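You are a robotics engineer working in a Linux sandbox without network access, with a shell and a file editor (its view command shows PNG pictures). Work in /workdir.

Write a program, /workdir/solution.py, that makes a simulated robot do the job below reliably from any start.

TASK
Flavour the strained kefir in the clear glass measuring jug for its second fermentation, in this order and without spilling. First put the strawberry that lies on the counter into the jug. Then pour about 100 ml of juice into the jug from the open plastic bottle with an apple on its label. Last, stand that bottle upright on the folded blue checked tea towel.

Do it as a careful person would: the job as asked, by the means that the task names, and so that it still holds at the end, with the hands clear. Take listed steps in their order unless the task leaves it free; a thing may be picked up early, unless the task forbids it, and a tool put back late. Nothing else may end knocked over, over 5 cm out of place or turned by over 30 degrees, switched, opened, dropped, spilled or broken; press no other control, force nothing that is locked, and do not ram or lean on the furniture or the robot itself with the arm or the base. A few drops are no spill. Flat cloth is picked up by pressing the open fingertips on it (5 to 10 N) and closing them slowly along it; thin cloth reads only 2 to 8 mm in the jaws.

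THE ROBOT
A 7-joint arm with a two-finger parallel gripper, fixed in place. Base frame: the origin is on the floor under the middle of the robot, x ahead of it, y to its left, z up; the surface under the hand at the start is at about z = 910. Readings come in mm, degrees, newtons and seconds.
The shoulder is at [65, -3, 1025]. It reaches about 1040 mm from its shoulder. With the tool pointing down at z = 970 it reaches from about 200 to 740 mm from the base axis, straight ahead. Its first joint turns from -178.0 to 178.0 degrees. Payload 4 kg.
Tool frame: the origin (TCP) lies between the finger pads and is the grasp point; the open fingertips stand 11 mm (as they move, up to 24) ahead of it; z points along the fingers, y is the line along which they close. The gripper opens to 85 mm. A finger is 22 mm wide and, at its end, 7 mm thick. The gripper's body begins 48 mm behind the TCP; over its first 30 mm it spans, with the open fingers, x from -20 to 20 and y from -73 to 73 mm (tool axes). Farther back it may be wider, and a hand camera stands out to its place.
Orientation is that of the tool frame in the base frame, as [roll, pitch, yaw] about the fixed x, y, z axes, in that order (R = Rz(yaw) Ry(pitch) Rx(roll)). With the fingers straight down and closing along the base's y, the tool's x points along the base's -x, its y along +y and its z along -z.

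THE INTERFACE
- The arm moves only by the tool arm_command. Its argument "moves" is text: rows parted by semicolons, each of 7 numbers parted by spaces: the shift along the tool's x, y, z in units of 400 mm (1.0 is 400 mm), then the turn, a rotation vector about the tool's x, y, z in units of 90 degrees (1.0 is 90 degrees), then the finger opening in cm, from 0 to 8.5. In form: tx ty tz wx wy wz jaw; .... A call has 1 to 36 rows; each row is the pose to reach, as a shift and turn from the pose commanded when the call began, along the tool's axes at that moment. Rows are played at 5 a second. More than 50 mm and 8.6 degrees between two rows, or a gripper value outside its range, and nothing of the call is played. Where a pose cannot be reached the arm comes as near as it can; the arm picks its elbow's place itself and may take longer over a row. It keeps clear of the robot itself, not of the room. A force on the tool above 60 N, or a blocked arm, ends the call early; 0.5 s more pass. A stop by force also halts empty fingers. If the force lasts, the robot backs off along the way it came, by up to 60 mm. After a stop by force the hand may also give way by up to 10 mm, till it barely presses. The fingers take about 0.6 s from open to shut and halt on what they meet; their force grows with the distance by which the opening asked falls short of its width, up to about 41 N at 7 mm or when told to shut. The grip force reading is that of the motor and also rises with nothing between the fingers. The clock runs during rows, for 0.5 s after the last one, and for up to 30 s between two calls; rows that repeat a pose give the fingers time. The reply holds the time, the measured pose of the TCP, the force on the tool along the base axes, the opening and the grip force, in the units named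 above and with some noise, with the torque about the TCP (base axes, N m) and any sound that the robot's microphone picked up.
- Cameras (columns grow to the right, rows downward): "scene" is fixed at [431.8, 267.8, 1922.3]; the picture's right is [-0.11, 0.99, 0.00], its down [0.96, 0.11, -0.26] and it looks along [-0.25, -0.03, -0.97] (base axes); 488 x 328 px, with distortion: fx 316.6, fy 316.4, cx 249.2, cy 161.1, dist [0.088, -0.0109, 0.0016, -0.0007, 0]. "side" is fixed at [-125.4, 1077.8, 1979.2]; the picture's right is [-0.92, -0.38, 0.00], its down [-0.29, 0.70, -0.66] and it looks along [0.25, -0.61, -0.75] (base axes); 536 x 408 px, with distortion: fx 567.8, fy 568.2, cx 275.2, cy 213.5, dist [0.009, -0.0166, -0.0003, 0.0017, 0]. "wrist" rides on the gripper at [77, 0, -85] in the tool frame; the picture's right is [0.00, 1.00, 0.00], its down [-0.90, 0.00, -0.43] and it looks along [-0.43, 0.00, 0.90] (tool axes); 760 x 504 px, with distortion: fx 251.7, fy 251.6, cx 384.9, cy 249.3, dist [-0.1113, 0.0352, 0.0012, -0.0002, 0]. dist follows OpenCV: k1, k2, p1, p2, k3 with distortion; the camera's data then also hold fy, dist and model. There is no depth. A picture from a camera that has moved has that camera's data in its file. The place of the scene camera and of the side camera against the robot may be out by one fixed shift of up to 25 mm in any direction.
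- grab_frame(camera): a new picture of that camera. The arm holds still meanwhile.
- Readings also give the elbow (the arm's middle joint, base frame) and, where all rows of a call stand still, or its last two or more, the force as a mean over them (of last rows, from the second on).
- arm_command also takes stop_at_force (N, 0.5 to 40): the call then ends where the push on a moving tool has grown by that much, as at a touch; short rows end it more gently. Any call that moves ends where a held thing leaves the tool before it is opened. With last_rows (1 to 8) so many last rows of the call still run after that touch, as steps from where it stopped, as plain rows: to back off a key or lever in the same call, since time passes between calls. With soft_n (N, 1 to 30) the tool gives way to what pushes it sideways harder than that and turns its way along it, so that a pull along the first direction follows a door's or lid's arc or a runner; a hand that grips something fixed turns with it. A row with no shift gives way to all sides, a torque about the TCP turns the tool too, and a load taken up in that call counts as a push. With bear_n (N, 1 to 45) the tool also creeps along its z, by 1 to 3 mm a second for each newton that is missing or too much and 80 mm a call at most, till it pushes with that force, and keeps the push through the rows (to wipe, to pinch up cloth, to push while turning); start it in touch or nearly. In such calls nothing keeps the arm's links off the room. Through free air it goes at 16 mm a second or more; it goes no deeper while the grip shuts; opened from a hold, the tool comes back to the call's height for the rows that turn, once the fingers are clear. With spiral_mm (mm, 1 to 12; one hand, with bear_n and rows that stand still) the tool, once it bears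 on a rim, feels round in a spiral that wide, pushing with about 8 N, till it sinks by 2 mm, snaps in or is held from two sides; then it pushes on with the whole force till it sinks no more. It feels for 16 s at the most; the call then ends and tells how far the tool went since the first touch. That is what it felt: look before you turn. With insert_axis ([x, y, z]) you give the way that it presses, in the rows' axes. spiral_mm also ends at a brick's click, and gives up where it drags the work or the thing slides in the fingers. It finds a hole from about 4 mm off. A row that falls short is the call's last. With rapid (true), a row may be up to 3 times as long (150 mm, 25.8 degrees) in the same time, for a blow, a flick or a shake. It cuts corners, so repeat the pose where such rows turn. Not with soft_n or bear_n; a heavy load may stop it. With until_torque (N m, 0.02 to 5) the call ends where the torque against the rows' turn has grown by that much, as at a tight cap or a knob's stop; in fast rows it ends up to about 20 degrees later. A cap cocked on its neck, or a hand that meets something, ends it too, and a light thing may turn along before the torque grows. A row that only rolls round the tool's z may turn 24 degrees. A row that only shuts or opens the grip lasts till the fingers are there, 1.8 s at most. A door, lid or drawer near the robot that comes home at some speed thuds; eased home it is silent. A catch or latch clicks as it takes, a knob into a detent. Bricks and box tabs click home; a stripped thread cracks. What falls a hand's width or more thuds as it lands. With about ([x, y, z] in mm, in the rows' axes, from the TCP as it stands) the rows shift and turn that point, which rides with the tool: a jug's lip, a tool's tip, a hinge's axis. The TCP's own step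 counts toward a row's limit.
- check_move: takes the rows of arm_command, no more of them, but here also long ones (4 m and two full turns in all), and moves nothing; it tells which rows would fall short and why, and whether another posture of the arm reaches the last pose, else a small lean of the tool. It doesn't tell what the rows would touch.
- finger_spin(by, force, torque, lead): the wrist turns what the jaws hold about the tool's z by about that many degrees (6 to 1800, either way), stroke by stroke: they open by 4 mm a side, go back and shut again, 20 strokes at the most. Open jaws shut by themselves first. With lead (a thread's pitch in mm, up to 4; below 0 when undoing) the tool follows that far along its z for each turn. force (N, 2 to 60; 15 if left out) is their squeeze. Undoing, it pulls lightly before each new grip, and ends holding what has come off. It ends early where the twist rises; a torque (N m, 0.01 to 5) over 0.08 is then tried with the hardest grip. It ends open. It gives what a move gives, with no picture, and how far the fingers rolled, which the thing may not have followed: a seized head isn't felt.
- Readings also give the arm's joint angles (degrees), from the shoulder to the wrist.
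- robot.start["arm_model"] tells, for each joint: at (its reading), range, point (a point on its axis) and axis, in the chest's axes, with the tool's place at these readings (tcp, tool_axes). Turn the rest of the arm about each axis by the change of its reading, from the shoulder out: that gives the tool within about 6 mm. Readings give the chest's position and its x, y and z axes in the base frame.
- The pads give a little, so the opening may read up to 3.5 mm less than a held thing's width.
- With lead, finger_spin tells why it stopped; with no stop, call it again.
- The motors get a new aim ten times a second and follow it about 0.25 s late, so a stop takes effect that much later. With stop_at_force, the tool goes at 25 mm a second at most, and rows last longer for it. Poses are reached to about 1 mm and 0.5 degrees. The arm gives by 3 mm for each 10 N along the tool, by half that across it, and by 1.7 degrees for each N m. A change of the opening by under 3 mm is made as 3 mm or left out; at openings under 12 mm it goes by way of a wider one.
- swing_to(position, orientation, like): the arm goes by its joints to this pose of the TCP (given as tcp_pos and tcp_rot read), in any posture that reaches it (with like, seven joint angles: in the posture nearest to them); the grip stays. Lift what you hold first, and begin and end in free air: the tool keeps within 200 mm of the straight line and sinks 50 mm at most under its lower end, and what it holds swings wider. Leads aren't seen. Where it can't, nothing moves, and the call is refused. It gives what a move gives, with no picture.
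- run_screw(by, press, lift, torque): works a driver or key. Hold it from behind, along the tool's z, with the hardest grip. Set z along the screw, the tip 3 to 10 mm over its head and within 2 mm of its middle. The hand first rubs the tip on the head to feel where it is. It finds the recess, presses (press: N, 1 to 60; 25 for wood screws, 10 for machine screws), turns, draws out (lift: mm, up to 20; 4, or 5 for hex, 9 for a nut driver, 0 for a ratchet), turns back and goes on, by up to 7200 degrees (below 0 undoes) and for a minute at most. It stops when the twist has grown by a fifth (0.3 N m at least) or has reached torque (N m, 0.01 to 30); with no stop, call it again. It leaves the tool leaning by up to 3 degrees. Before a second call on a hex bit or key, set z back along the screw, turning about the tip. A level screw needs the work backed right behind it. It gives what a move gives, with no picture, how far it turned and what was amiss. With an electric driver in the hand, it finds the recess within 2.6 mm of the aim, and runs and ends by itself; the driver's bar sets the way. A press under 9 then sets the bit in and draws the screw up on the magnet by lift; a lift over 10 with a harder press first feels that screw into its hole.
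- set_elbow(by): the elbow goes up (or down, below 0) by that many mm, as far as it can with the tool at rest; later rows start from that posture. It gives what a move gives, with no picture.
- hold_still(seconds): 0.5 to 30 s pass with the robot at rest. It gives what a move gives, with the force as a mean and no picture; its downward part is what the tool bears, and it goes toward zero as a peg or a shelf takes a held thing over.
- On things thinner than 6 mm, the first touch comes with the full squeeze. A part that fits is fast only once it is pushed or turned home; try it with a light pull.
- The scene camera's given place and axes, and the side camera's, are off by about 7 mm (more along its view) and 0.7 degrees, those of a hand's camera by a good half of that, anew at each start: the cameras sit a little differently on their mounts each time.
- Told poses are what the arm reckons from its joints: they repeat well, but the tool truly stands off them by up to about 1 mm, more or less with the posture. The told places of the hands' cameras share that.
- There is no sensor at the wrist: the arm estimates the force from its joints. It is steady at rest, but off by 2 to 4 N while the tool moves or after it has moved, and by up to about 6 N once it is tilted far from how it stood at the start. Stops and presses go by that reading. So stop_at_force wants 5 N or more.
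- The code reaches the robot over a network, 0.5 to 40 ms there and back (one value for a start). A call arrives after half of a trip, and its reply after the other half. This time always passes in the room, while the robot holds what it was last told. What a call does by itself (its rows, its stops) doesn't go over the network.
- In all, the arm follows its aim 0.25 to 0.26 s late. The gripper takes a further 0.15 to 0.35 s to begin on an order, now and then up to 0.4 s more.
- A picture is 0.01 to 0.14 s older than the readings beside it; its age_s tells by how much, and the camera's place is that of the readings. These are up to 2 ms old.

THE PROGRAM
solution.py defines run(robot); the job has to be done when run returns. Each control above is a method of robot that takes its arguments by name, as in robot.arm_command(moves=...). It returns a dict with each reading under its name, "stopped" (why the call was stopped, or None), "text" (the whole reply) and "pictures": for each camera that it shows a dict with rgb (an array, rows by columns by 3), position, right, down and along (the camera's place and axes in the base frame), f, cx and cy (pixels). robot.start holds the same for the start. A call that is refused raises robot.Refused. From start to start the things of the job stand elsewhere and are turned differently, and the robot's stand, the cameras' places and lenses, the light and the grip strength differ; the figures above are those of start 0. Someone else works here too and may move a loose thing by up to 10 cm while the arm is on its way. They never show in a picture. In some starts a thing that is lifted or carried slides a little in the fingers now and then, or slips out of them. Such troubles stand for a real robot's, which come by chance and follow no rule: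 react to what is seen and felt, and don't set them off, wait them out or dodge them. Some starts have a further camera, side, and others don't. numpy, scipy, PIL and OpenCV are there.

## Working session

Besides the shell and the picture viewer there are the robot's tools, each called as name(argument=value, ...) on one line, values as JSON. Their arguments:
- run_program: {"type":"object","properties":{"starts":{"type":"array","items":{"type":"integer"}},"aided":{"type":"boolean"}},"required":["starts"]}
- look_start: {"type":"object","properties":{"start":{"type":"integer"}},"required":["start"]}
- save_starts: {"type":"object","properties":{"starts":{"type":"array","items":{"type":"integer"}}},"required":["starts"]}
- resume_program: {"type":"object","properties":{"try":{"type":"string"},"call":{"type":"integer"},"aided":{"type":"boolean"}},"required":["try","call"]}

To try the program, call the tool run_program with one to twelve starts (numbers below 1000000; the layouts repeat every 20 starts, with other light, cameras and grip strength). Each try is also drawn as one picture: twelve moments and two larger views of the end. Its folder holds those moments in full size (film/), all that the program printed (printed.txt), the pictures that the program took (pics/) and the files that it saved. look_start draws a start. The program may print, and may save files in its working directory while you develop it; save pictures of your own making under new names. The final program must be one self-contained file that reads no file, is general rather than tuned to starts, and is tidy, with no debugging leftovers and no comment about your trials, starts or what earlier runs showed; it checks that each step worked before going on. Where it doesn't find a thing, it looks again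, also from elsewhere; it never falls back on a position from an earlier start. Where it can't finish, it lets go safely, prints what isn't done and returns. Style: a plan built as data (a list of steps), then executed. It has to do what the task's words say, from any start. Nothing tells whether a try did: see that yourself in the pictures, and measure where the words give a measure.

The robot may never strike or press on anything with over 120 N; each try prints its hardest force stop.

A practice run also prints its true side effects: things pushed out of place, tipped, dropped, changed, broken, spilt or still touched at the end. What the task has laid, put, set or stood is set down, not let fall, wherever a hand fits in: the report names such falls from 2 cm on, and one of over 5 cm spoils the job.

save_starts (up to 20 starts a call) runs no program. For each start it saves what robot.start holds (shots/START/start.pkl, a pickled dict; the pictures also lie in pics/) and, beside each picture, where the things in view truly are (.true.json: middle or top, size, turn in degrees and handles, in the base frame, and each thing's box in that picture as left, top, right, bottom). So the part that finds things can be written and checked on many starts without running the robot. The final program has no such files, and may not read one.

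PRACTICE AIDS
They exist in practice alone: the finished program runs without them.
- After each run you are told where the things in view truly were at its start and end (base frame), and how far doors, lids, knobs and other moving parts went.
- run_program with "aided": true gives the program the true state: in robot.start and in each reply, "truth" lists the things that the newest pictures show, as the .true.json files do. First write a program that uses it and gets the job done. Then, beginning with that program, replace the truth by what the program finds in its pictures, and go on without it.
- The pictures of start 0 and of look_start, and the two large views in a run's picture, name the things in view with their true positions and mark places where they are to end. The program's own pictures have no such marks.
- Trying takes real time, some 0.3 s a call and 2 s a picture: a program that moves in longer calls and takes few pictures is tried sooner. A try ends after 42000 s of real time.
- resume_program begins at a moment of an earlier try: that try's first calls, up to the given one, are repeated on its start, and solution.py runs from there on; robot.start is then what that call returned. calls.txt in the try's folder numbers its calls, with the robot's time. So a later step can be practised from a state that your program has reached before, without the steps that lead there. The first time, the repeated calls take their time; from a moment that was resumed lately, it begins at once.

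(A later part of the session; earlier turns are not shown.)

```bash
cd /workdir && cat src/45_hold* src/50_gauge* src/55_scene*
```

```text
# ---------------------------------------------------------------- the bottle in the hand

WALL_HEIGHTS = np.arange(40, 195, 0.25)
MENISCUS = 3.0


def far_wall(view, image, bottle, spread):
    """An image's values on the inside of the bottle's far wall: a row for each height."""
    ways = np.array([heading(angle) for angle in np.linspace(-spread, spread, 25)])
    return view.sample(image, carry(bottle, bottle_wall(WALL_HEIGHTS[:, None, None], ways)))[0]


def rises(values, below, above):
    """At each height of the wall, the mean over some mm above it less the mean over some mm below it."""
    below, above, at = int(4 * below), int(4 * above), np.arange(len(values))
    sums = np.cumsum(values[np.clip(np.arange(-below, len(values) + above), 0, at[-1])], axis=0)
    return (sums[at + below + above] - sums[at + below]) / above - (sums[at + below] - sums[at]) / below


def juice_edge(view, bottle):
    """The height on the far wall where the dark red juice ends, against the label or the room, or None."""
    red, warm, light = (np.median(far_wall(view, image, bottle, 27), axis=1)
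                        for image in (view.red, view.warm, view.light))
    ending = -rises(ramp(red, -0.02, 0.15), 30, 15)
    ending += (WALL_HEIGHTS < LABEL_TOP) * rises(ramp(light - warm - np.median(light[:200]), 0.3, 0.8), 30, 5)
    edge = rises(light - warm, 3, 3) * (np.abs(WALL_HEIGHTS - WALL_HEIGHTS[np.argmax(ending)]) < 6)
    height = WALL_HEIGHTS[np.argmax(edge)]
    return height + MENISCUS * (height > LABEL_TOP) if ending.max() > 0.4 and edge.max() > 0.25 else None


def label_edge(view, bottle, juice):
    """The height on the far wall, above the juice, where the cool white of the label ends, or None."""
    edge = np.quantile(rises(far_wall(view, view.warm, bottle, 60), 2, 2), 0.35, axis=1)
    edge = np.minimum(edge, 0.06 + 0.2 * edge) - 0.001 * np.abs(WALL_HEIGHTS - LABEL_TOP)
    edge *= (WALL_HEIGHTS > juice + 5) & (WALL_HEIGHTS < LABEL_TOP + 4)
    return WALL_HEIGHTS[np.argmax(edge)] if edge.max() > 0.03 else None


class Hold:
    """How the bottle sits in the fingers, and how high the juice stands in it."""

    def __init__(self, tool, bottle):
        self.pose, self.level = np.linalg.inv(tool) @ bottle, None

    def follow(self, view, tool):
        """Reads the level if the bottle is upright. The label's top, or else the level, tells how far it has slid."""
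        bottle = tool @ self.pose
        juice = juice_edge(view, bottle) if bottle[2, 2] > 0.99 else None
        if juice:
            label = label_edge(view, bottle, juice)
            slide = LABEL_TOP - label if label else max((self.level or juice) - juice, 0)
            self.pose, self.level = self.pose @ pose(-slide * UP), juice + slide

    def is_firm(self):
        """Whether the pads still lie on the flat faces, near the bottle's middle of mass."""
        return np.linalg.inv(self.pose)[2, 3] < GRIP_HEIGHT + 25

    @property
    def content(self):
        return self.level and bottle_room(0, self.level - BOTTLE_HEIGHT)


# ---------------------------------------------------------------- measuring the juice

def bottle_room(tilt, head=0.0):
    """How much the bottle holds at a tilt, with the juice standing by a head over its lip."""
    y, z = np.meshgrid(np.arange(-35.5, 36), np.arange(3.5, BOTTLE_HEIGHT))
    half, power = bottle_shape(z)
    width = 2 * (half - WALL) * np.maximum(1 - np.abs(y / (half - WALL)) ** power, 0) ** (1 / power)
    over_lip = (z - BOTTLE_HEIGHT) * np.cos(np.radians(tilt)) - (y - MOUTH_RADIUS) * np.sin(np.radians(tilt))
    return float((width * np.clip(head - over_lip + 0.5, 0, 1)).sum() / 1000)


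TILTS = np.arange(96.0, 55.0, -1.0)
ROOMS = np.array([bottle_room(tilt) for tilt in TILTS])


def tilt_for(room):
    """The tilt at which the bottle holds no more than this."""
    return float(np.interp(room, ROOMS, TILTS))


class Gauge:
    """Reckons how much juice has left the bottle.

    It follows many guesses at the bottle's first content by the law of flow over a weir, and trusts those that
    match the weight lost while the arm stands still. Each move shifts the force reading, so it starts a new count.
    """

    def __init__(self, content, doubt, tilt, clock):
        self.first = np.arange(150.0, 820.0, 2.0)
        self.left = self.first.copy()
        self.misfit = 2 * np.log1p(((self.first - content) / doubt) ** 2)
        self.clock, self.tilt, self.forces = clock, tilt, []

    def outflow(self, seconds):
        """What runs out in the coming seconds, for each guess."""
        room = bottle_room(self.tilt)
        excess, area = np.maximum(self.left - room, 0), (bottle_room(self.tilt, 4) - room) / 4
        return excess - excess / (1 + WEIR / area ** 2 * excess * seconds)

    def advance(self, clock):
        lost = self.outflow(clock - self.clock)
        self.left, self.clock = self.left - lost, clock
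        return lost

    def moved(self, clock, tilt):
        """Takes note of a move that has just ended in a tilt."""
        self.advance(max(self.clock, clock - 0.35))
        self.tilt, self.forces = tilt, []

    def weigh(self, clock, force):
        """Takes a reading of the force. One that has jumped sideways has shifted, as after a move."""
        lost = self.advance(clock)
        if self.forces and apart(force, self.forces[-1]) < 0.09:
            spread = 2.5 + 0.15 * lost
            error = (force[2] - self.forces[-1][2]) * ML_PER_NEWTON - lost
            self.misfit += np.log(spread) + 1.5 * np.log1p((error / spread) ** 2)
        self.forces.append(force)

    def expected(self, values):
        return float(np.average(values, weights=np.exp(self.misfit.min() - self.misfit)))

    def volume(self, later):
        """What will have run out some seconds from now."""
        return self.expected(self.first - self.left + self.outflow(later))

    def sluggish(self):
        return len(self.forces) > 2 and self.expected(self.outflow(1.0)) < 3.0


# ---------------------------------------------------------------- choosing the moves

Option = namedtuple("Option", "cost joints poses")
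Stance = namedtuple("Stance", "azimuth side")

CAMERA = pose((77, 0, -85)) @ turn("y", -25.5) @ turn("z", 90)


def looking_at(target, distance, azimuth, dip):
    """The tool's pose that shows the target a little above the picture's middle, clear of the fingers."""
    sight = turn("z", azimuth) @ turn("y", dip) @ [1, 0, 0, 0]
    facing = aimed((0, 0, 0), azimuth, dip - 17)
    return shifted(facing, target - distance * sight[:3] - (facing @ CAMERA)[:3, 3])


def side_ways(azimuth):
    """Ways from a side grip back and up to free air, as shifts, each with its cost."""
    for back, rise in ((95, 20), (65, 85), (30, 135)):
        way = rise * UP - back * heading(azimuth)
        yield rise / 20, [way / 2, way, way + max(20, 110 - rise) * UP]


def cheapest(options, purpose):
    """The key and the value of the cheapest of the options that exist."""
    options = [(key, option) for key, option in options.items() if option]
    if not options:
        raise Setback(f"there is no way to {purpose}")
    return min(options, key=lambda item: item[1].cost)


class Scene:
    """What is known of the things, and the moves that suit it."""

    def __init__(self, arm):
        self.arm, self.model = arm, arm.model
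        self.rig = Rig()
        self.things = {}
        self.hold = None

    def outward(self, place):
        return bearing(place - self.model.base)

    def in_hand(self):
        """The hand, and the bottle if it is held, as balls in the tool frame."""
        balls = hand_balls(self.arm.jaw)
        return balls if self.hold is None else np.vstack([balls, moved_balls(self.hold.pose, bottle_balls())])

    def obstacles(self, *but, floor=0.0):
        """The robot's mast, the counter and the tall things on it as cylinders, but for those named."""
        cylinders = [MAST] if "counter" in but else [MAST, (0, 0, 5000, self.rig.counter + floor)]
        for name, outline in (("jug", JUG_OUTLINE), ("bottle", BOTTLE_OUTLINE)):
            if name in self.things and name not in but:
                x, y, z = self.things[name].place
                cylinders += [(x, y, radius, z + height) for radius, height in outline]
        return cylinders

    def option(self, poses, cost, cylinders, wrist_up=False, joints=None, room=25.0):
        """Rates a row of tool poses by the joints' margins and the gaps to the obstacles, or gives None."""
        in_hand = self.in_hand()
        if min(gap_to(moved_balls(p, in_hand), cylinders) for p in poses) < 2:
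            return None
        first = self.model.posture(poses[0], wrist_up) if joints is None else joints
        track = None if first is None else self.model.follow(poses, first)
        if track is None:
            return None
        gap, margin = self.arm.gap(track, in_hand, cylinders), self.model.margin(track)
        if gap < 2 or margin < 3:
            return None
        effort = np.abs(track[0] - self.arm.joints).max() / 30
        return Option(cost + effort + 2 * shortfall(gap, room) + 2 * shortfall(margin, 18), track[0], poses)

    def viewpoint(self, name, target, distance, dip, aside):
        """A pose near the wanted one from which nothing tall hides a thing."""
        cylinders, screens, options = self.obstacles(), self.obstacles(name, "jug", "counter"), {}
        for off, flatter, further in itertools.product((0, -25, 25, -50, 50, -80, 80), (0, 15), (0, 60, 120)):
            tool = looking_at(target, distance + further, self.outward(target) + aside + off, dip - flatter)
            sight = np.column_stack([np.linspace((tool @ CAMERA)[:3, 3], target, 15), np.zeros(15)])
            cost = abs(off) / 3 + flatter + further / 5 + shortfall(gap_to(sight, screens), 25)
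            options[off, flatter, further] = self.option([tool], cost, cylinders, room=60)
        return cheapest(options, f"look at the {name}")[1]

    # ---- with the strawberry

    def berry_grasp(self):
        """From a hover down onto the strawberry, the fingers across its widest part where there is room."""
        berry = self.things["strawberry"]
        middle, yaw = berry.place + BERRY_MIDDLE * UP, berry.yaw or 0.0
        cylinders, balls, options = self.obstacles("counter"), hand_balls(BERRY_GRIP), {}
        for twist, lean, roll in itertools.product((0, -20, 20, -45, 45, 90), (0, 12, -12, 24, -24, 36), (0, -8, 8)):
            for flip in (0, 180):
                grasp = aimed(middle, yaw + twist + flip, 90 - lean) @ turn("x", roll) @ pose((0, 0, -12))
                grasp = shifted(grasp, shortfall(lowest(grasp, balls), self.rig.counter + 5) * UP)
                near = grasp @ pose((0, 0, -50))
                cost = 0.6 * min(abs(twist), 45) + 0.4 * abs(lean) + abs(roll)
                options[twist, flip, lean, roll] = self.option([shifted(near, 50 * UP), near, grasp], cost, cylinders)
        return cheapest(options, "reach the strawberry")[1]

    def berry_release(self):
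        """From a hover down into the jug, as deep as the knuckles allow."""
        rim, cylinders, options = self.things["jug"].place + JUG_HEIGHT * UP, self.obstacles("jug"), {}
        for yaw, lean in itertools.product(range(0, 360, 20), (0, 8, 16, 24, -8, -16)):
            release = aimed(rim, yaw, 90 - lean) @ pose((0, 0, 27))
            options[yaw, lean] = self.option([shifted(release, z * UP) for z in (115, 60, 0)], abs(lean), cylinders)
        return cheapest(options, "reach into the jug")[1]

    # ---- with the bottle

    def bottle_grasp(self):
        """From behind or above to the bottle's side, the fingers on two flat faces and the palm clear of it."""
        bottle, cylinders, options = self.things["bottle"], self.obstacles("bottle"), {}
        for azimuth, pitch in itertools.product(bottle.yaw + 90 * np.arange(4), (10, 18, 26)):
            grasp = aimed(bottle.place + GRIP_HEIGHT * UP + 0.6 * (8 - pitch) * heading(azimuth), azimuth, pitch)
            for cost, way in side_ways(azimuth):
                poses = [*(shifted(grasp, shift) for shift in way[::-1]), grasp]
                option = self.option([*poses, shifted(grasp, CARRY_HEIGHT * UP)], cost + (pitch - 10) / 2, cylinders,
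                                     wrist_up=True)
                options[azimuth, pitch, cost] = option and option._replace(poses=poses)
        return cheapest(options, "reach the bottle")[1]

    def tool_for(self, bottle):
        return bottle @ np.linalg.inv(self.hold.pose)

    def standing(self, place, azimuth):
        """The tool's pose that has the bottle upright with its foot at a place."""
        return self.tool_for(pose(place) @ turn("z", azimuth))

    def carrying(self, place, azimuth):
        """The tool's pose that has the bottle upright over a place, high enough to pass the jug."""
        return self.standing((place[0], place[1], self.rig.counter + CARRY_HEIGHT), azimuth)

    def way_to(self, goal):
        """Tool poses that right the bottle, carry it round the robot and end in the goal."""
        ends = []
        for tool in (self.arm.aim, goal):
            foot = tool @ self.hold.pose
            middle = carry(foot, GRIP_HEIGHT * UP)
            azimuth = self.outward(middle)
            ends.append((apart(middle, self.model.base), azimuth, wrap(bearing(foot[:3, 0]) - azimuth)))
        return [*(self.carrying(self.model.base + radius * heading(azimuth), azimuth + aside)
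                  for radius, azimuth, aside in np.linspace(*ends, 7)), goal]

    def carry_option(self, poses, cost, cylinders):
        """Rates carrying the bottle to the first of the poses and on through the others."""
        return self.option([*self.way_to(poses[0]), *poses[1:]], cost, cylinders, joints=self.arm.joints, room=12)

    def peeking(self, target, stance, wider=0.0):
        """The bottle tipped just short of a target, so that the camera sees past it, and high enough to pass the jug."""
        tool = self.tool_for(turn("z", stance.azimuth) @ turn("y", 12) @ turn("x", -stance.side * SAFE_TILT))
        camera = tool @ CAMERA
        sight = camera[:3, :3] @ unit([-0.85 * stance.side, -wider, 1])
        height = camera[2, 3] - lowest(tool, self.in_hand()) + self.rig.counter + JUG_HEIGHT + 22
        return shifted(tool, target + (height - target[2]) / sight[2] * sight - camera[:3, 3])

    def pouring(self, stance, tilt):
        """The bottle tilted with its lip over the jug, as low as jug and counter allow."""
        jug, (azimuth, side) = self.things["jug"].place, stance
        lip = pose(jug - heading(azimuth + 90 * side) * (15 + 2 * shortfall(tilt, 55)))
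        tool = self.tool_for(lip @ turn("z", azimuth) @ turn("x", -side * tilt)
                             @ pose((0, -side * MOUTH_RADIUS, -BOTTLE_HEIGHT)))
        x, y, z, size = moved_balls(tool, self.in_hand()).T
        lift, reach = self.rig.counter + 58 + size - z, size + 10
        for radius, height in JUG_OUTLINE:
            outside = np.maximum(np.hypot(x - jug[0], y - jug[1]) - radius, 0)
            above = np.where(outside < reach, np.sqrt(np.maximum(reach ** 2 - outside ** 2, 0)), 3 * (reach - outside))
            lift = np.maximum(lift, jug[2] + height + above - z)
        return shifted(tool, lift.max() * UP)

    def pouring_stance(self, last_tilt):
        """The hand's azimuth and the side to tip to."""
        jug, cylinders, options = self.things["jug"].place, self.obstacles(), {}
        for aside, side in itertools.product((-75, -60, -45, -30, -15, 15, 30, 45, 60, 75), (-1, 1)):
            stance = Stance(self.outward(jug) + aside, side)
            poses = [self.peeking(jug + KEFIR_HEIGHT * UP, stance),
                     *(self.pouring(stance, tilt) for tilt in np.linspace(SAFE_TILT, last_tilt + 3, 5))]
            options[stance] = self.carry_option(poses, abs(aside) / 15, cylinders)
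        return cheapest(options, "pour")[0]

    def peeking_stance(self, target, azimuth, wider):
        """A stance near an azimuth from which to peek at a target."""
        stances = [Stance(azimuth + off, side) for off in (0, -20, 20, -40, 40, -70, 70) for side in (-1, 1)]
        return cheapest({stance: self.carry_option([self.peeking(target, stance, wider)],
                                                   abs(stance.azimuth - azimuth) / 4, self.obstacles())
                         for stance in stances}, "look past the bottle")[0]

    def setting_down(self, place):
        """The hand's azimuth for standing the bottle at a place, and the way out from there."""
        cylinders, options, ways = self.obstacles(floor=-20), {}, {}
        for aside in (-100, -85, -70, -55, -40, -25, 0, 25, 40, 55, 70, 85, 100):
            azimuth = self.outward(place) + aside
            down = self.standing(place, azimuth)
            for cost, way in side_ways(azimuth):
                poses = [self.carrying(place, azimuth), down, *(shifted(down, shift) for shift in way)]
                options[azimuth, cost], ways[azimuth, cost] = self.carry_option(poses, cost + abs(aside) / 15, cylinders), way
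        key = cheapest(options, "set the bottle down")[0]
        return key[0], ways[key]
```

```bash
cd /workdir && cat src/60_job* src/70_plan*
```

```text
# ---------------------------------------------------------------- the steps

SURVEYS = (((-40, -6, 28, 62), 80), ((-55, -25, 10, 45, 68), 68), ((-45, -20, 5, 30, 55), 88))
# For a close look at each thing: the height to aim at, the distance and the dip.
VIEWPOINTS = {"strawberry": (BERRY_MIDDLE, 260, 80), "jug": (KEFIR_HEIGHT, 280, 80),
              "bottle": (LABEL_TOP, 270, 50), "towel": (TOWEL_HEIGHT, 380, 70)}


class Job(Scene):
    """The steps of the job, and how far it has come."""

    def __init__(self, robot):
        super().__init__(Arm(robot))
        self.surveys = itertools.cycle(SURVEYS)
        self.calibrated = False
        self.carried, self.taken_from = None, None
        self.way_out = []
        self.berry_in_jug, self.bottle_on_towel = False, False
        self.first_content = None
        self.weighed, self.poured = 0.0, 0.0

    # ---- looking

    def view_of(self, picture):
        balls = [hand_balls(self.arm.jaw)]
        if self.carried == "strawberry":
            balls.append([(0, 0, 12, 24)])
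        if self.hold:
            balls.append(moved_balls(self.hold.pose, bottle_core()))
        return View(picture, self.rig, moved_balls(self.arm.measured(), np.vstack(balls)))

    def look(self):
        view = self.view_of(self.arm.robot.grab_frame(camera="wrist")["pictures"]["wrist"])
        if self.hold:
            self.hold.follow(view, self.arm.measured())
        return view

    def missing(self):
        settled = (self.carried, "strawberry" if self.berry_in_jug else None)
        return [name for name in FINDERS if name not in self.things and name not in settled]

    def search(self, name, views, patch):
        """Looks for a thing on a patch of the counter, and notes its place. Returns whether it was found."""
        if name != "bottle" and "bottle" in self.things:
            views = [view.without(moved_balls(pose(self.things["bottle"].place), bottle_core())) for view in views]
        rise = (15 * self.berry_in_jug + self.poured) / JUG_ML_PER_MM
        found = find_jug(views, patch, rise) if name == "jug" else FINDERS[name](views, patch)
        if found:
            self.things[name] = found
            if name == "strawberry" and "jug" in self.things:
                self.berry_in_jug = apart(found.place, self.things["jug"].place) < KEFIR_RADIUS + 5
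        return found is not None

    def spot(self, name, view, swivel=0):
        """Finds a thing anew near where it was. Returns whether it was found."""
        before = self.things[name]
        tracked = track_bottle(view, before, swivel) if name == "bottle" else None
        if tracked and apart(tracked.place, before.place) < 10:
            self.things[name] = tracked
            return True
        patch = Patch(before.place, 270 if name == "towel" else 200, 1.5, before.place[2])
        patch.wanted = patch.within(before.place, 130)
        return self.search(name, [view], patch)

    def locate(self, name):
        """Has a close look at a thing, if need be from several sides, and at the tall things near it."""
        height, distance, dip = VIEWPOINTS[name]
        place = self.things[name].place
        near = [other for other in ("bottle", "jug")
                if other != name and other in self.things and apart(self.things[other].place, place) < 300]
        for further, aside in ((0, 0), (70, 30), (140, -30)):
            try:
                choice = self.viewpoint(name, place + height * UP, distance + further, dip, aside)
            except Setback:
                continue
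            self.arm.travel(choice.joints, self.obstacles())
            view = self.look()
            for other in near:
                self.spot(other, view)
            if self.spot(name, view, swivel=45):
                return
        del self.things[name]
        raise Setback(f"the {name} is no longer where it was")

    def survey(self):
        """Looks over the counter from high up, works out how the hand's camera sits, and finds what is missing."""
        self.put_back()
        azimuths, dip = next(self.surveys)
        views = [self.view_of(self.arm.reading["pictures"]["wrist"])] if self.arm.reading is self.arm.robot.start else []
        cylinders = self.obstacles(floor=0 if "bottle" in self.things else BOTTLE_HEIGHT + 20)
        for azimuth in azimuths if self.outward(self.arm.aim[:3, 3]) < 20 else azimuths[::-1]:
            target = self.model.base + 500 * heading(azimuth) + self.rig.counter * UP
            self.arm.travel(self.model.posture(looking_at(target, 500, azimuth, dip)), cylinders)
            views.append(self.look())
        if not self.calibrated:
            calibrate(self.rig, views)
            self.calibrated = True
        patch = Patch((420, 60), 760, 2.5, self.rig.counter)
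        patch.wanted = patch.within(self.model.base, 830) & ~patch.within(self.model.base, 230)
        unseen = [name for name in self.missing() if not self.search(name, views, patch)]
        if unseen:
            raise Setback(f"not seen: {', '.join(unseen)}")

    # ---- getting there and away

    def approach(self, name, choice):
        """Goes along the chosen poses to a thing. It looks from each but the last, and corrects the next by that."""
        planned = self.things[name]
        self.arm.travel(choice.joints, self.obstacles())
        for count, goal in enumerate(choice.poses):
            if apart(self.things[name].place, planned.place) > 12:
                raise Setback(f"the {name} has been moved")
            self.go(shifted(goal, self.things[name].place - planned.place), step=12, angle=4)
            self.way_out = [earlier[:3, 3] - goal[:3, 3] for earlier in choice.poses[:count]][::-1]
            if goal is not choice.poses[-1] and not self.spot(name, self.look()):
                self.leave()
                self.locate(name)
                raise Setback(f"the {name} was out of sight")

    def go(self, *waypoints, **options):
        """Moves, and checks that the arm got there and still has what it carries."""
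        arrived = self.arm.move(*waypoints, **options)
        self.check_grip()
        if not arrived:
            raise Setback(f"the arm did not get through ({self.arm.reading['stopped'] or 'out of reach'})")

    def leave(self):
        """Takes the hand back out to free air."""
        start, way, self.way_out = self.arm.aim, self.way_out, []
        if way:
            self.arm.move(*(shifted(start, shift) for shift in way), step=15)

    def check_grip(self):
        """Notices when the carried thing has left the fingers. It is then looked for under the hand."""
        name, reading = self.carried, self.arm.reading
        if name is None or reading["grip_force"] > 0.7:
            return
        self.things[name] = self.taken_from._replace(place=np.append(self.arm.measured()[:2, 3], self.rig.counter))
        back = -100 * self.arm.aim[:3, 2]
        self.carried, self.hold, self.way_out = None, None, [back, back + 100 * UP] if self.hold else self.way_out
        raise Setback(f"the {name} has slipped out of the fingers")

    def recover(self):
        """After a setback: opens an empty hand and takes it out to free air."""
        with contextlib.suppress(Setback):
            if self.carried:
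                self.arm.wait(0.5)
                self.check_grip()
        if not self.carried and self.arm.jaw < BERRY_OPENING:
            self.arm.set_jaw(self.arm.jaw + 8)
        elif not self.carried and self.arm.jaw > BERRY_OPENING:
            self.arm.set_jaw(OPEN)
        self.leave()

    def put_back(self):
        """Sets a held bottle down where it was taken from."""
        if self.carried == "bottle":
            self.set_down(self.taken_from.place, *self.setting_down(self.taken_from.place))

    def let_go(self):
        """Sets down whatever is in the hand, where it was taken from."""
        self.put_back()
        if self.carried == "strawberry":
            self.things["strawberry"] = self.taken_from
            choice = self.berry_grasp()
            self.arm.travel(choice.joints, self.obstacles())
            self.arm.move(*choice.poses, step=12, stop_at_force=7)
            self.arm.set_jaw(BERRY_OPENING)
            self.carried = None
            self.arm.move(*choice.poses[-2::-1])

    # ---- the strawberry

    def pick_berry(self):
        self.arm.set_jaw(BERRY_OPENING)
        self.locate("strawberry")
        if self.berry_in_jug:
            return
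        self.approach("strawberry", self.berry_grasp())
        for width in (BERRY_GRIP, BERRY_GRIP - 3):
            self.arm.set_jaw(42)
            self.arm.set_jaw(width)
            if self.arm.reading["grip_force"] > 2:
                break
        else:
            raise Setback("the fingers missed the strawberry")
        self.carried, self.taken_from = "strawberry", self.things.pop("strawberry")
        self.leave()
        self.check_grip()

    def put_berry(self):
        self.approach("jug", self.berry_release())
        self.arm.set_jaw(self.arm.jaw + 7)
        self.carried = None
        self.leave()
        self.things["strawberry"] = Thing(self.things["jug"].place, None)
        if not (self.spot("strawberry", self.look()) and self.berry_in_jug):
            self.locate("strawberry")

    # ---- the bottle

    def take_bottle(self):
        self.arm.set_jaw(OPEN)
        self.locate("bottle")
        self.approach("bottle", self.bottle_grasp())
        self.arm.set_jaw(74, BOTTLE_GRIP)
        if not BOTTLE_GRIP + 1.5 < self.arm.reading["gripper_width"] < 76:
            raise Setback("the fingers did not close on the bottle's faces")
        tool, place = self.arm.measured(), self.things["bottle"].place
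        azimuth = bearing(tool[:3, 2])
        across = heading(azimuth + 90)
        self.hold = Hold(tool, pose(place - across * (across @ (place - tool[:3, 3]))) @ turn("z", azimuth))
        self.carried, self.taken_from = "bottle", self.things.pop("bottle")
        self.look()
        self.go(shifted(self.arm.aim, 10 * UP), step=5)
        self.go(self.carrying(place, azimuth), step=15)
        self.way_out = []
        self.look()
        if not self.weighed:
            self.first_content = self.hold.content
        self.check_hold()

    def check_hold(self):
        """Sets the bottle down for a new grip once it has slid too far."""
        if not self.hold.is_firm():
            self.put_back()
            raise Setback("the bottle has slid in the fingers")

    def carry_to(self, goal):
        self.go(*self.way_to(goal), step=25, angle=5)

    def peek(self, name, stance=None, azimuth=None):
        """Looks past the held bottle at a thing, if need be from elsewhere too, and checks that it has not moved."""
        planned = self.things[name]
        target = planned.place + VIEWPOINTS[name][0] * UP
        for wider, aside in ((0.0, 0), (0.35, -25), (0.5, 25)):
            if wider or not stance:
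                stance = self.peeking_stance(target, (stance.azimuth if stance else azimuth) + aside, wider)
            self.carry_to(self.peeking(target, stance, wider))
            if self.spot(name, self.look()):
                if wider or apart(self.things[name].place, planned.place) > 20:
                    raise Setback(f"the {name} has been moved")
                return
        del self.things[name]
        raise Setback(f"the {name} is no longer where it was")

    def pour(self):
        """Pours by weight, then checks by the level in the righted bottle. Too little leads to another pour."""
        content, doubt = (self.hold.content, 30) if self.hold.level else (600 - self.poured, 80)
        stance = self.pouring_stance(tilt_for(content - 220))
        self.peek("jug", stance)
        tilts = np.linspace(SAFE_TILT, tilt_for(content + 2 * doubt), 8)
        self.hold.level = None
        try:
            self.go(*(self.pouring(stance, tilt) for tilt in tilts), step=15)
            self.meter(stance, Gauge(content, doubt, tilts[-1], self.arm.reading["clock"]))
        finally:
            if self.hold:
                self.arm.move(*(self.pouring(stance, tilt) for tilt in tilts[::-1]), step=20)
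                self.arm.move(self.way_to(self.arm.aim)[0], step=20, angle=4)
        self.arm.wait(2.0)
        self.check_grip()
        self.look()
        if self.first_content and self.hold.level:
            self.poured = (self.weighed + self.first_content - self.hold.content) / 2
        self.check_hold()

    def meter(self, stance, gauge):
        """Tilts the bottle on whenever the flow is slow, until the gauge tells that enough has run out."""
        wanted = JUICE_WANTED - self.poured
        try:
            while gauge.volume(1.0) < wanted and gauge.tilt < TILTS.max():
                if gauge.sluggish():
                    tilt = tilt_for(bottle_room(gauge.tilt) - np.clip(wanted - gauge.volume(0), 20, 45))
                    self.go(self.pouring(stance, tilt))
                    gauge.moved(self.arm.reading["clock"], tilt)
                self.arm.wait(0.5)
                self.check_grip()
                gauge.weigh(self.arm.reading["clock"], self.arm.reading["mean force"])
        finally:
            self.weighed += gauge.volume(0.5)
            self.poured += gauge.volume(0.5)

    def set_down(self, place, azimuth, way):
        """Stands the held bottle at a place, by touch, and takes the hand away."""
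        self.carry_to(self.carrying(place, azimuth))
        self.look()
        self.way_out = [(CARRY_HEIGHT - 40) * UP]
        self.go(self.standing(place + 30 * UP, azimuth), step=15, angle=3)
        self.look()
        felt = not self.arm.move(self.standing(place - 22 * UP, azimuth), step=2.5, stop_at_force=7)
        self.check_grip()
        foot = (self.arm.measured() @ self.hold.pose)[:3, 3]
        if not felt or abs(foot[2] - place[2]) > 14:
            raise Setback("the bottle did not touch down at the expected height")
        self.arm.set_jaw(68, 74, OPEN)
        self.things["bottle"] = Thing(np.append(foot[:2], place[2]), azimuth)
        self.carried, self.hold, self.way_out = None, None, way
        self.leave()

    def stand_bottle(self):
        self.peek("towel", azimuth=self.setting_down(self.things["towel"].place + TOWEL_HEIGHT * UP)[0])
        place = self.things["towel"].place + TOWEL_HEIGHT * UP
        self.set_down(place, *self.setting_down(place))
        self.arm.move(shifted(self.arm.aim, 60 * UP), shifted(self.arm.aim, 60 * UP) @ turn("y", -30), step=20)
        view = self.look()
        for name in [name for name in ("bottle", "towel") if not self.spot(name, view)]:
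            self.locate(name)
        self.bottle_on_towel = apart(self.things["bottle"].place, self.things["towel"].place) < 42
        if not self.bottle_on_towel:
            raise Setback("the bottle does not stand well on the towel")


# ---------------------------------------------------------------- the plan

Step = namedtuple("Step", "task action done tries")

PLAN = [
    Step("find the things", Job.survey, lambda job: not job.missing(), 5),
    Step("pick up the strawberry", Job.pick_berry, lambda job: job.berry_in_jug or job.carried == "strawberry", 8),
    Step("put the strawberry into the jug", Job.put_berry, lambda job: job.berry_in_jug, 8),
    Step("pick up the bottle", Job.take_bottle, lambda job: job.bottle_on_towel or job.carried == "bottle", 8),
    Step("pour the juice", Job.pour, lambda job: job.poured > JUICE_WANTED - JUICE_SLACK, 6),
    Step("stand the bottle on the towel", Job.stand_bottle, lambda job: job.bottle_on_towel, 6),
]


def run(robot):
    """Always works on the first step that is not done, so that a setback leads back to the step that mends it."""
    job, tries = Job(robot), Counter()
    while True:
        step = next((step for step in PLAN if not step.done(job)), None)
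        if step is None:
            print(f"Done: the strawberry and about {job.poured:.0f} ml of juice are in the jug, "
                  "and the bottle stands on the towel.")
            return
        if tries[step.task] == step.tries:
            break
        tries[step.task] += 1
        try:
            step.action(job)
        except (Setback, robot.Refused) as trouble:
            print(f"Trying to {step.task}: {trouble}.")
            job.recover()
    try:
        job.let_go()
    except (Setback, robot.Refused) as trouble:
        print(f"Trying to let go: {trouble}.")
    print("Not done: " + "; ".join(step.task for step in PLAN if not step.done(job)) + ".")
```

```bash
cd /workdir && cat tmp/y1.py && cat dev/spy.py && cat fake.py && cat build.sh && cat lab.py && cat tmp/t7.py && ls dev runs
```

```text
import sys; sys.path.insert(0,'/workdir')
from lab import *
V=[]
for r in runs(sys.argv[1] if len(sys.argv)>1 else '01*'):
    for i,l in enumerate(r.log):
        if l.get('held') is None and l.get('carried')!='bottle' and ('take_bottle' in l['who'] or 'grasp_bottle' in l['who'] or l['who'][0]=='stand_bottle' or 'view_bottle' in l['who']) and l['jaw']>80 and l['truth'][NAMES['bottle']]['tilt']<5:
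            v=r.view(i); p,yaw=truth_thing(l['truth'],'bottle'); p[2]=l['truth'][NAMES['bottle']]['centre'][2]-116.5
            V.append((v,p,yaw))
def yaw_of(view,place):
    patch=Patch(place,70,1.0,place[2])
    img=cv2.GaussianBlur(ramp(view.red,-.05,.15)*ramp(view.red-view.yellow,-.35,-.1),(0,0),1.0)
    juice,seen=patch.lifted(view,img,LABEL_TOP)
    juice=cv2.GaussianBlur(juice,(0,0),2.0)
    slope=cv2.Sobel(juice,-1,1,0)+1j*cv2.Sobel(juice,-1,0,1)
    out=(patch.points-place)@[1,1j,0]
    w=np.abs(slope)**2*seen*(np.abs(out)<62)*((slope*out.conj()).real<0)
    tot=(w*np.exp(4j*np.angle(slope))).sum()/w.sum()
    return np.degrees(np.angle(tot))/4,abs(tot),juice,w
ims=[]
for v,p,yaw in V:
    y,c,j,w=yaw_of(v,p+(1,-1,0)); e=(y-yaw+45)%90-45
    print(v.name,v.log['who'][0][:4],'dip %.0f err %.0f conf %.2f'%(np.degrees(np.arcsin(unit(v.place-p-LABEL_TOP*UP)[2])),e,c))
    im=np.dstack([j,j,np.maximum(j,w/w.max())]); im=cv2.resize((im*255).astype(np.uint8),(200,200)); cv2.putText(im,v.name+' %.0f'%e,(3,14),0,.5,(0,255,0)); ims.append(im)
cv2.imwrite('tmp/a.png',mont(ims,10,200))
import json,inspect,traceback,time
STATE={}; LOG=[]
NAMES={'strawberry':'strawberry','jug':'glass measuring jug','bottle':'apple juice bottle','towel':'folded tea towel'}
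def _r(v): return [round(float(x),1) for x in v]
def true_thing(name):
    t=STATE['truth'].get(NAMES[name])
    if not t: return None
    p=np.array(t['centre'],float); p[2]=910
    if name=='jug': p-=16*heading(t['yaw'])
    return Thing(p,t['yaw'])
class Spy:
    def __init__(s,r):
        s._r=r; s.start=r.start; s.Refused=r.Refused; s.n=0; s.last=r.start; STATE['truth']={}; s.seen(r.start)
    def seen(s,rep):
        for t in rep.get('truth',[]) or []:
            o=STATE['truth'].get(t['name']); job=STATE.get('job')
            if o and np.linalg.norm(np.subtract(o['centre'],t['centre']))>2.5 and not (job and NAMES.get(job.carried)==t['name']):
                print('   TRUTH',t['name'],o['centre'],'->',t['centre'],t['yaw'],t['tilt'])
            STATE['truth'][t['name']]=t
    def __getattr__(s,name):
        f=getattr(s._r,name)
        def call(**kw):
            who=[x.function for x in inspect.stack(0)[1:10] if x.function not in('<lambda>','<genexpr>','<listcomp>','<module>','call','run','play','move','must_move','swing','look','go','w')][:3]
            try: rep=f(**kw)
            except s._r.Refused as e:
                print('REFUSED',name,who,e); raise
            s.n+=1; s.seen(rep); job=STATE.get('job')
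            if name=='grab_frame':
                LOG.append(dict(n=s.n,cam=kw['camera'],who=who,tcp=s.last['tcp_pos'],rot=s.last['tcp_rot'],jaw=job.arm.jaw,held=job.hold and job.hold.pose.tolist(),carried=job.carried,poured=job.poured,
                    truth={k:v for k,v in STATE['truth'].items()},now=[t['name'] for t in rep.get('truth',[]) or []]))
                json.dump(LOG,open('log.json','w')); print(s.n,'PIC',len(LOG)-1,*who)
            elif 'tcp_pos' in rep:
                s.last=rep
                extra=[l for l in rep['text'].split('\n') if not l.startswith(('chest','elbow','joint','tcp_','clock','wrist_force','mean force','moment','grip'))]
                print(s.n,name[:5],'/'.join(who),'t',rep['clock'],rep['tcp_pos'],'F',rep.get('mean force',rep['wrist_force']),'w',rep['gripper_width'],rep['grip_force'],'q',[round(v) for v in rep['joint angles']],*extra)
            return rep
        return call
def _after(cls,fn,g):
    f=getattr(cls,fn)
    def w(self,*a,**k):
        out=f(self,*a,**k); g(self,out,*a,**k); return out
    setattr(cls,fn,w)
def _found(job,ok,name,*a,**k):
    t=true_thing(name); f=job.things.get(name)
    if not ok: print('   SEE',name,'NONE')
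    else: print('   SEE',name,_r(f.place),f.yaw and round(f.yaw),*(('err',_r((f.place-t.place)[:2]),f.yaw and round(wrap(f.yaw-t.yaw))) if t else ()))
def _held(h,out,view,tool):
    t=STATE['truth'].get(NAMES['bottle']); B=tool@h.pose
    print('   HOLD',_r(h.pose[:3,3]),'score %.2f'%getattr(h,'score',0),'level',out and round(out,1),*(('err',_r(carry(np.linalg.inv(B),t['centre'])-116.5*UP),'tilt',round(np.degrees(np.arccos(min(1,B[2,2])))),t['tilt']) if t else ()))
_after(Job,'__init__',lambda job,o,r: STATE.update(job=job))
_after(Job,'spot',_found); _after(Job,'search',lambda j,ok,name,views,p: len(views)>1 and _found(j,ok,name))
_after(Hold,'follow',_held); _after(Hold,'level',_held)
_after(Job,'meter',lambda j,o,*a: print('   GAUGE',j.weighed,a[1:]))
_cal=calibrate
def calibrate(rig,views):
    _cal(rig,views); print('   RIG',_r(rig.mount[:3,3]),_r(Rotation.from_matrix(rig.mount[:3,:3]).as_rotvec(degrees=True)),round(rig.counter,1),rig.hue)
_run=run
def run(robot):
    t=time.process_time()
    try: _run(Spy(robot))
    except Exception: print(traceback.format_exc())
    print('CPU',time.process_time()-t)
    print('\n'*3+' '*3000)
"""kinematic stand-in for the robot, to try the planner offline"""
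import pickle,json,sys,time,io,contextlib,glob
for _f in sorted(glob.glob('/workdir/src/*.py')): exec(compile(open(_f).read(),_f,'exec'))
np.set_printoptions(precision=0,suppress=True,linewidth=200)
NAMES={'strawberry':'strawberry','jug':'glass measuring jug','bottle':'apple juice bottle','towel':'folded tea towel'}
W={}
class View:
    def __init__(s,*a): pass
    def without(s,b): return s
def calibrate(*a): pass
def truth(n): return W[n]
FINDERS={n:(lambda views,patch,n=n: truth(n)) for n in FINDERS}
def find_jug(v,p,r): return truth('jug')
def track_bottle(v,near,s): return truth('bottle')
class Hold:
    def __init__(s,view,tool,bottle): s.pose=np.linalg.inv(tool)@bottle; s.n=0
    def follow(s,*a): pass
    def is_firm(s): return True
    def level(s,*a): return W['level']-W['job'].weighed/5
class Fake:
    class Refused(Exception): pass
    def __init__(s,k,jitter=None):
        s.start=pickle.load(open(f'/workdir/shots/{k}/start.pkl','rb')); s.m=Kinematics(s.start); s.q=np.array(s.start['joint angles']); s.t=0; s.jaw=85; s.margin=99
        T={t['name']:t for t in json.load(open(f'/workdir/shots/{k}/pics/000_scene.true.json'))['things']}
        for n in NAMES:
            t=T[NAMES[n]]; p=np.array(t['centre'],float); p[2]=910
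            if n=='jug': p-=16*heading(t['yaw'])
            W[n]=Thing(p,t['yaw'])
        W['level']=110+k*2; s.ml=0
        if jitter: jitter(W)
    def rep(s,text='',stopped=None):
        T=s.m.forward(s.q)[0]; s.margin=min(s.margin,s.m.margin(s.q)); job=W['job']
        if job.carried=='strawberry': W['strawberry']=Thing(T[:3,3]*(1,1,0)+910*UP,0)
        if job.hold: B=T@job.hold.pose; W['bottle']=Thing(B[:3,3],bearing(B[:3,0]))
        w=68 if s.jaw==60 else max(s.jaw,32)
        return {'stopped':stopped,'text':text,'clock':s.t,'tcp_pos':T[:3,3],'tcp_rot':Rotation.from_matrix(T[:3,:3]).as_euler('xyz',degrees=True),'joint angles':s.q,'grip_force':5*(w>s.jaw),'gripper_width':w,'mean force':[0,0,s.ml/98],'pictures':s.start['pictures']}
    def grab_frame(s,camera): return s.rep()
    def hold_still(s,seconds):
        s.t+=seconds+.5; job=W['job']
        if job.hold:
            tilt=np.degrees(np.arccos((s.m.forward(s.q)[0]@job.hold.pose)[2,2].clip(-1,1))); s.ml+=max(0,(tilt-onset_tilt(W['level']))*30-s.ml)*.15
        return s.rep()
    def swing_to(s,position,orientation,like): s.t+=abs(s.q-like).max()/18+.5; s.q=np.array(like); return s.rep()
    def arm_command(s,moves,**kw):
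        T=s.m.forward(s.q)[0]; job=W['job']
        for r in moves.split(';'):
            v=np.array(r.split(),float); s.jaw=round(v[6]*10,2); s.t+=.2
            G=T@pose(v[:3]*400,Rotation.from_rotvec(v[3:6]*90,degrees=True).as_matrix())
            q=s.m.follow([G],s.q)
            if q is None: print('SHORT'); return s.rep('out of reach')
            s.q=q[0]; s.margin=min(s.margin,s.m.margin(s.q))
            if 'stop_at_force' in kw and job.hold and (G@job.hold.pose)[2,3]<927: return s.rep(stopped='force')
        s.t+=.5; return s.rep()
_i=Job.__init__
def _init(s,r): _i(s,r); W['job']=s
Job.__init__=_init
_ch=cheapest; OUT=[]
def cheapest(o,p):
    c=_ch(o,p); OUT.append('%s %.0f(%d)'%(p.split()[-1][:5],c[1].cost,sum(x is not None for x in o.values()))); return c
def trial(k,jitter=None):
    f=Fake(k,jitter); OUT.clear(); t=time.time(); b=io.StringIO()
    with contextlib.redirect_stdout(b): run(f)
    print(k,'t=%.0f cpu=%.1f m=%.0f'%(f.t,time.time()-t,f.margin),*OUT[:12],b.getvalue().replace('\n','|').replace('the strawberry and about ','').split(' ml of')[0][:200],flush=True)
if __name__=='__main__':
    for k in (map(int,sys.argv[1:]) if len(sys.argv)>1 else range(20)): trial(k)
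#!/bin/bash
cd /workdir; cat src/*.py > solution.py
for f in "$@"; do cat dev/$f.py >> solution.py; done
python3 -m py_compile solution.py
"""offline helpers on the real sources"""
import json,glob,pickle,os,sys,time
for _f in sorted(glob.glob('/workdir/src/*.py')): exec(compile(open(_f).read(),_f,'exec'))
np.set_printoptions(precision=1,suppress=True,linewidth=200)
from mont import mont
NAMES={'strawberry':'strawberry','jug':'glass measuring jug','bottle':'apple juice bottle','towel':'folded tea towel'}
def picture(f):
    d=json.load(open(f[:-4]+'.json')); d['rgb']=cv2.imread(f)[:,:,::-1].copy(); return d
def tool_of(p,r): return pose(p,Rotation.from_euler('xyz',r,degrees=True).as_matrix())
def truth_thing(truth,name):
    t=truth[NAMES[name]]; p=np.array(t['centre'],float); p[2]=910
    if name=='jug': p-=16*heading(t['yaw'])
    return p,t['yaw']
class Run:
    def __init__(s,d):
        s.d=d; s.k=int(d.split('start')[-1]); s.log=json.load(open(d+'/log.json'))
        s.files=sorted(glob.glob(d+'/pics/*wrist.png'))
        s.first=s.files.pop(0); s.log=[l for l in s.log if l['cam']=='wrist']; s.rig=Rig(); s.cache={}
    def start_view(s):
        st=pickle.load(open(f'/workdir/shots/{s.k%20}/start.pkl','rb')); p=picture(s.first)
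        return s.make(p,tool_of(st['tcp_pos'],st['tcp_rot']),85)
    def survey(s): return [s.start_view()]+[s.view(i) for i in s.where('survey')]
    def calib(s):
        f=s.d+'/rig.pkl'
        if os.path.exists(f): s.rig.__dict__.update(pickle.load(open(f,'rb')))
        else: calibrate(s.rig,s.survey()); pickle.dump(s.rig.__dict__,open(f,'wb'))
        return s
    def make(s,p,tool,jaw,extra=None):
        balls=hand_balls(jaw)
        if extra is not None: balls=np.vstack([balls,extra])
        v=View(p,s.rig,moved_balls(tool,balls)); v.tool=tool; v.rgb=p['rgb']; return v
    def view(s,i,extra=None):
        l=s.log[i]
        v=s.make(picture(s.files[i]),tool_of(l['tcp'],l['rot']),l['jaw'],extra)
        v.log=l; v.name=s.d.split('/')[-1].replace('_start','s')+':%d'%i; return v
    def where(s,*who): return [i for i,l in enumerate(s.log) if all(w in l['who'] for w in who)]
def runs(pat='*'): return [Run(d).calib() for d in sorted(glob.glob('/workdir/runs/'+pat)) if os.path.exists(d+'/log.json') and int(d.split('/')[-1][:3])>=10 and 'survey' in open(d+'/log.json').read()]
def heat(s,lo,hi): return cv2.applyColorMap((ramp(s,lo,hi)*255).astype(np.uint8),cv2.COLORMAP_JET)[::-1]
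def second(patch,s,p,r=25): return float(s[~patch.within(p,r)].max())
def plot(curves,xr,yr,w=600,h=400):
    im=np.full((h,w,3),255,np.uint8); cols=[(255,0,0),(0,160,0),(0,0,255),(0,160,200),(200,0,200),(0,0,0),(200,160,0),(120,120,120)]
    for x in np.linspace(*xr,11): u=int((x-xr[0])/(xr[1]-xr[0])*w); cv2.line(im,(u,0),(u,h),(220,)*3); cv2.putText(im,'%g'%round(x,2),(u,h-4),0,.4,(0,0,0))
    for y in np.linspace(*yr,6): v=int(h-(y-yr[0])/(yr[1]-yr[0])*h); cv2.line(im,(0,v),(w,v),(220,)*3); cv2.putText(im,'%g'%round(y,2),(0,v+12),0,.4,(0,0,0))
    for k,(x,y,*n) in enumerate(curves):
        P=np.c_[(np.array(x)-xr[0])/(xr[1]-xr[0])*w,h-(np.array(y)-yr[0])/(yr[1]-yr[0])*h]
        cv2.polylines(im,[np.round(P).astype(np.int32)],False,cols[k%8],1,cv2.LINE_AA)
        if n: cv2.putText(im,str(n[0]),(w-90,15+14*k),0,.45,cols[k%8])
    return im
import sys; sys.path.insert(0,'/workdir')
from lab import *
def rate(v,f): return BottleFit(v).scores((pose(f.place)@turn('z',f.yaw))[None],2.5)[0]
for r in runs(sys.argv[1] if len(sys.argv)>1 else '01*'):
    out=[]
    for i,l in enumerate(r.log):
        if l.get('held') is None and l.get('carried')!='bottle' and ('take_bottle' in l['who'] or 'grasp_bottle' in l['who'] or l['who'][0]=='stand_bottle') and l['jaw']>80:
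            v=r.view(i); p,yaw=truth_thing(l['truth'],'bottle'); p[2]=l['truth'][NAMES['bottle']]['centre'][2]-116.5
            f=track_bottle(v,Thing(p+(3,-3,0),yaw),0); G=[track_bottle(v,Thing(p+(3,-3,0),yaw+o),45) for o in (0,23,41)]
            out.append('%d%s '%(i,l['who'][0][0])+(' '.join('%.0f'%x for x in (f.place-p)[:2])+' s%.2f'%rate(v,f) if f else 'NONE')+' ('+' '.join('%.0f'%((g.yaw-yaw+45)%90-45) if g else '-' for g in G)+')')
    print(r.d[-12:],' | '.join(out))
dev:
e1.py
e2.py
mast.py
resume.py
spy.py

runs:
002_start1
003_start9
004_start9
005_start9
006_start9
007_start7
008_start0
008_start16
008_start8
009_start8
010_start0
010_start16
010_start8
011_start1
011_start9
012_start1
013_start1
014_start1
014_start16
014_start8
014_start9
015_start9
016_start1
017_start9
018_start1
019_start1
020_start1
```

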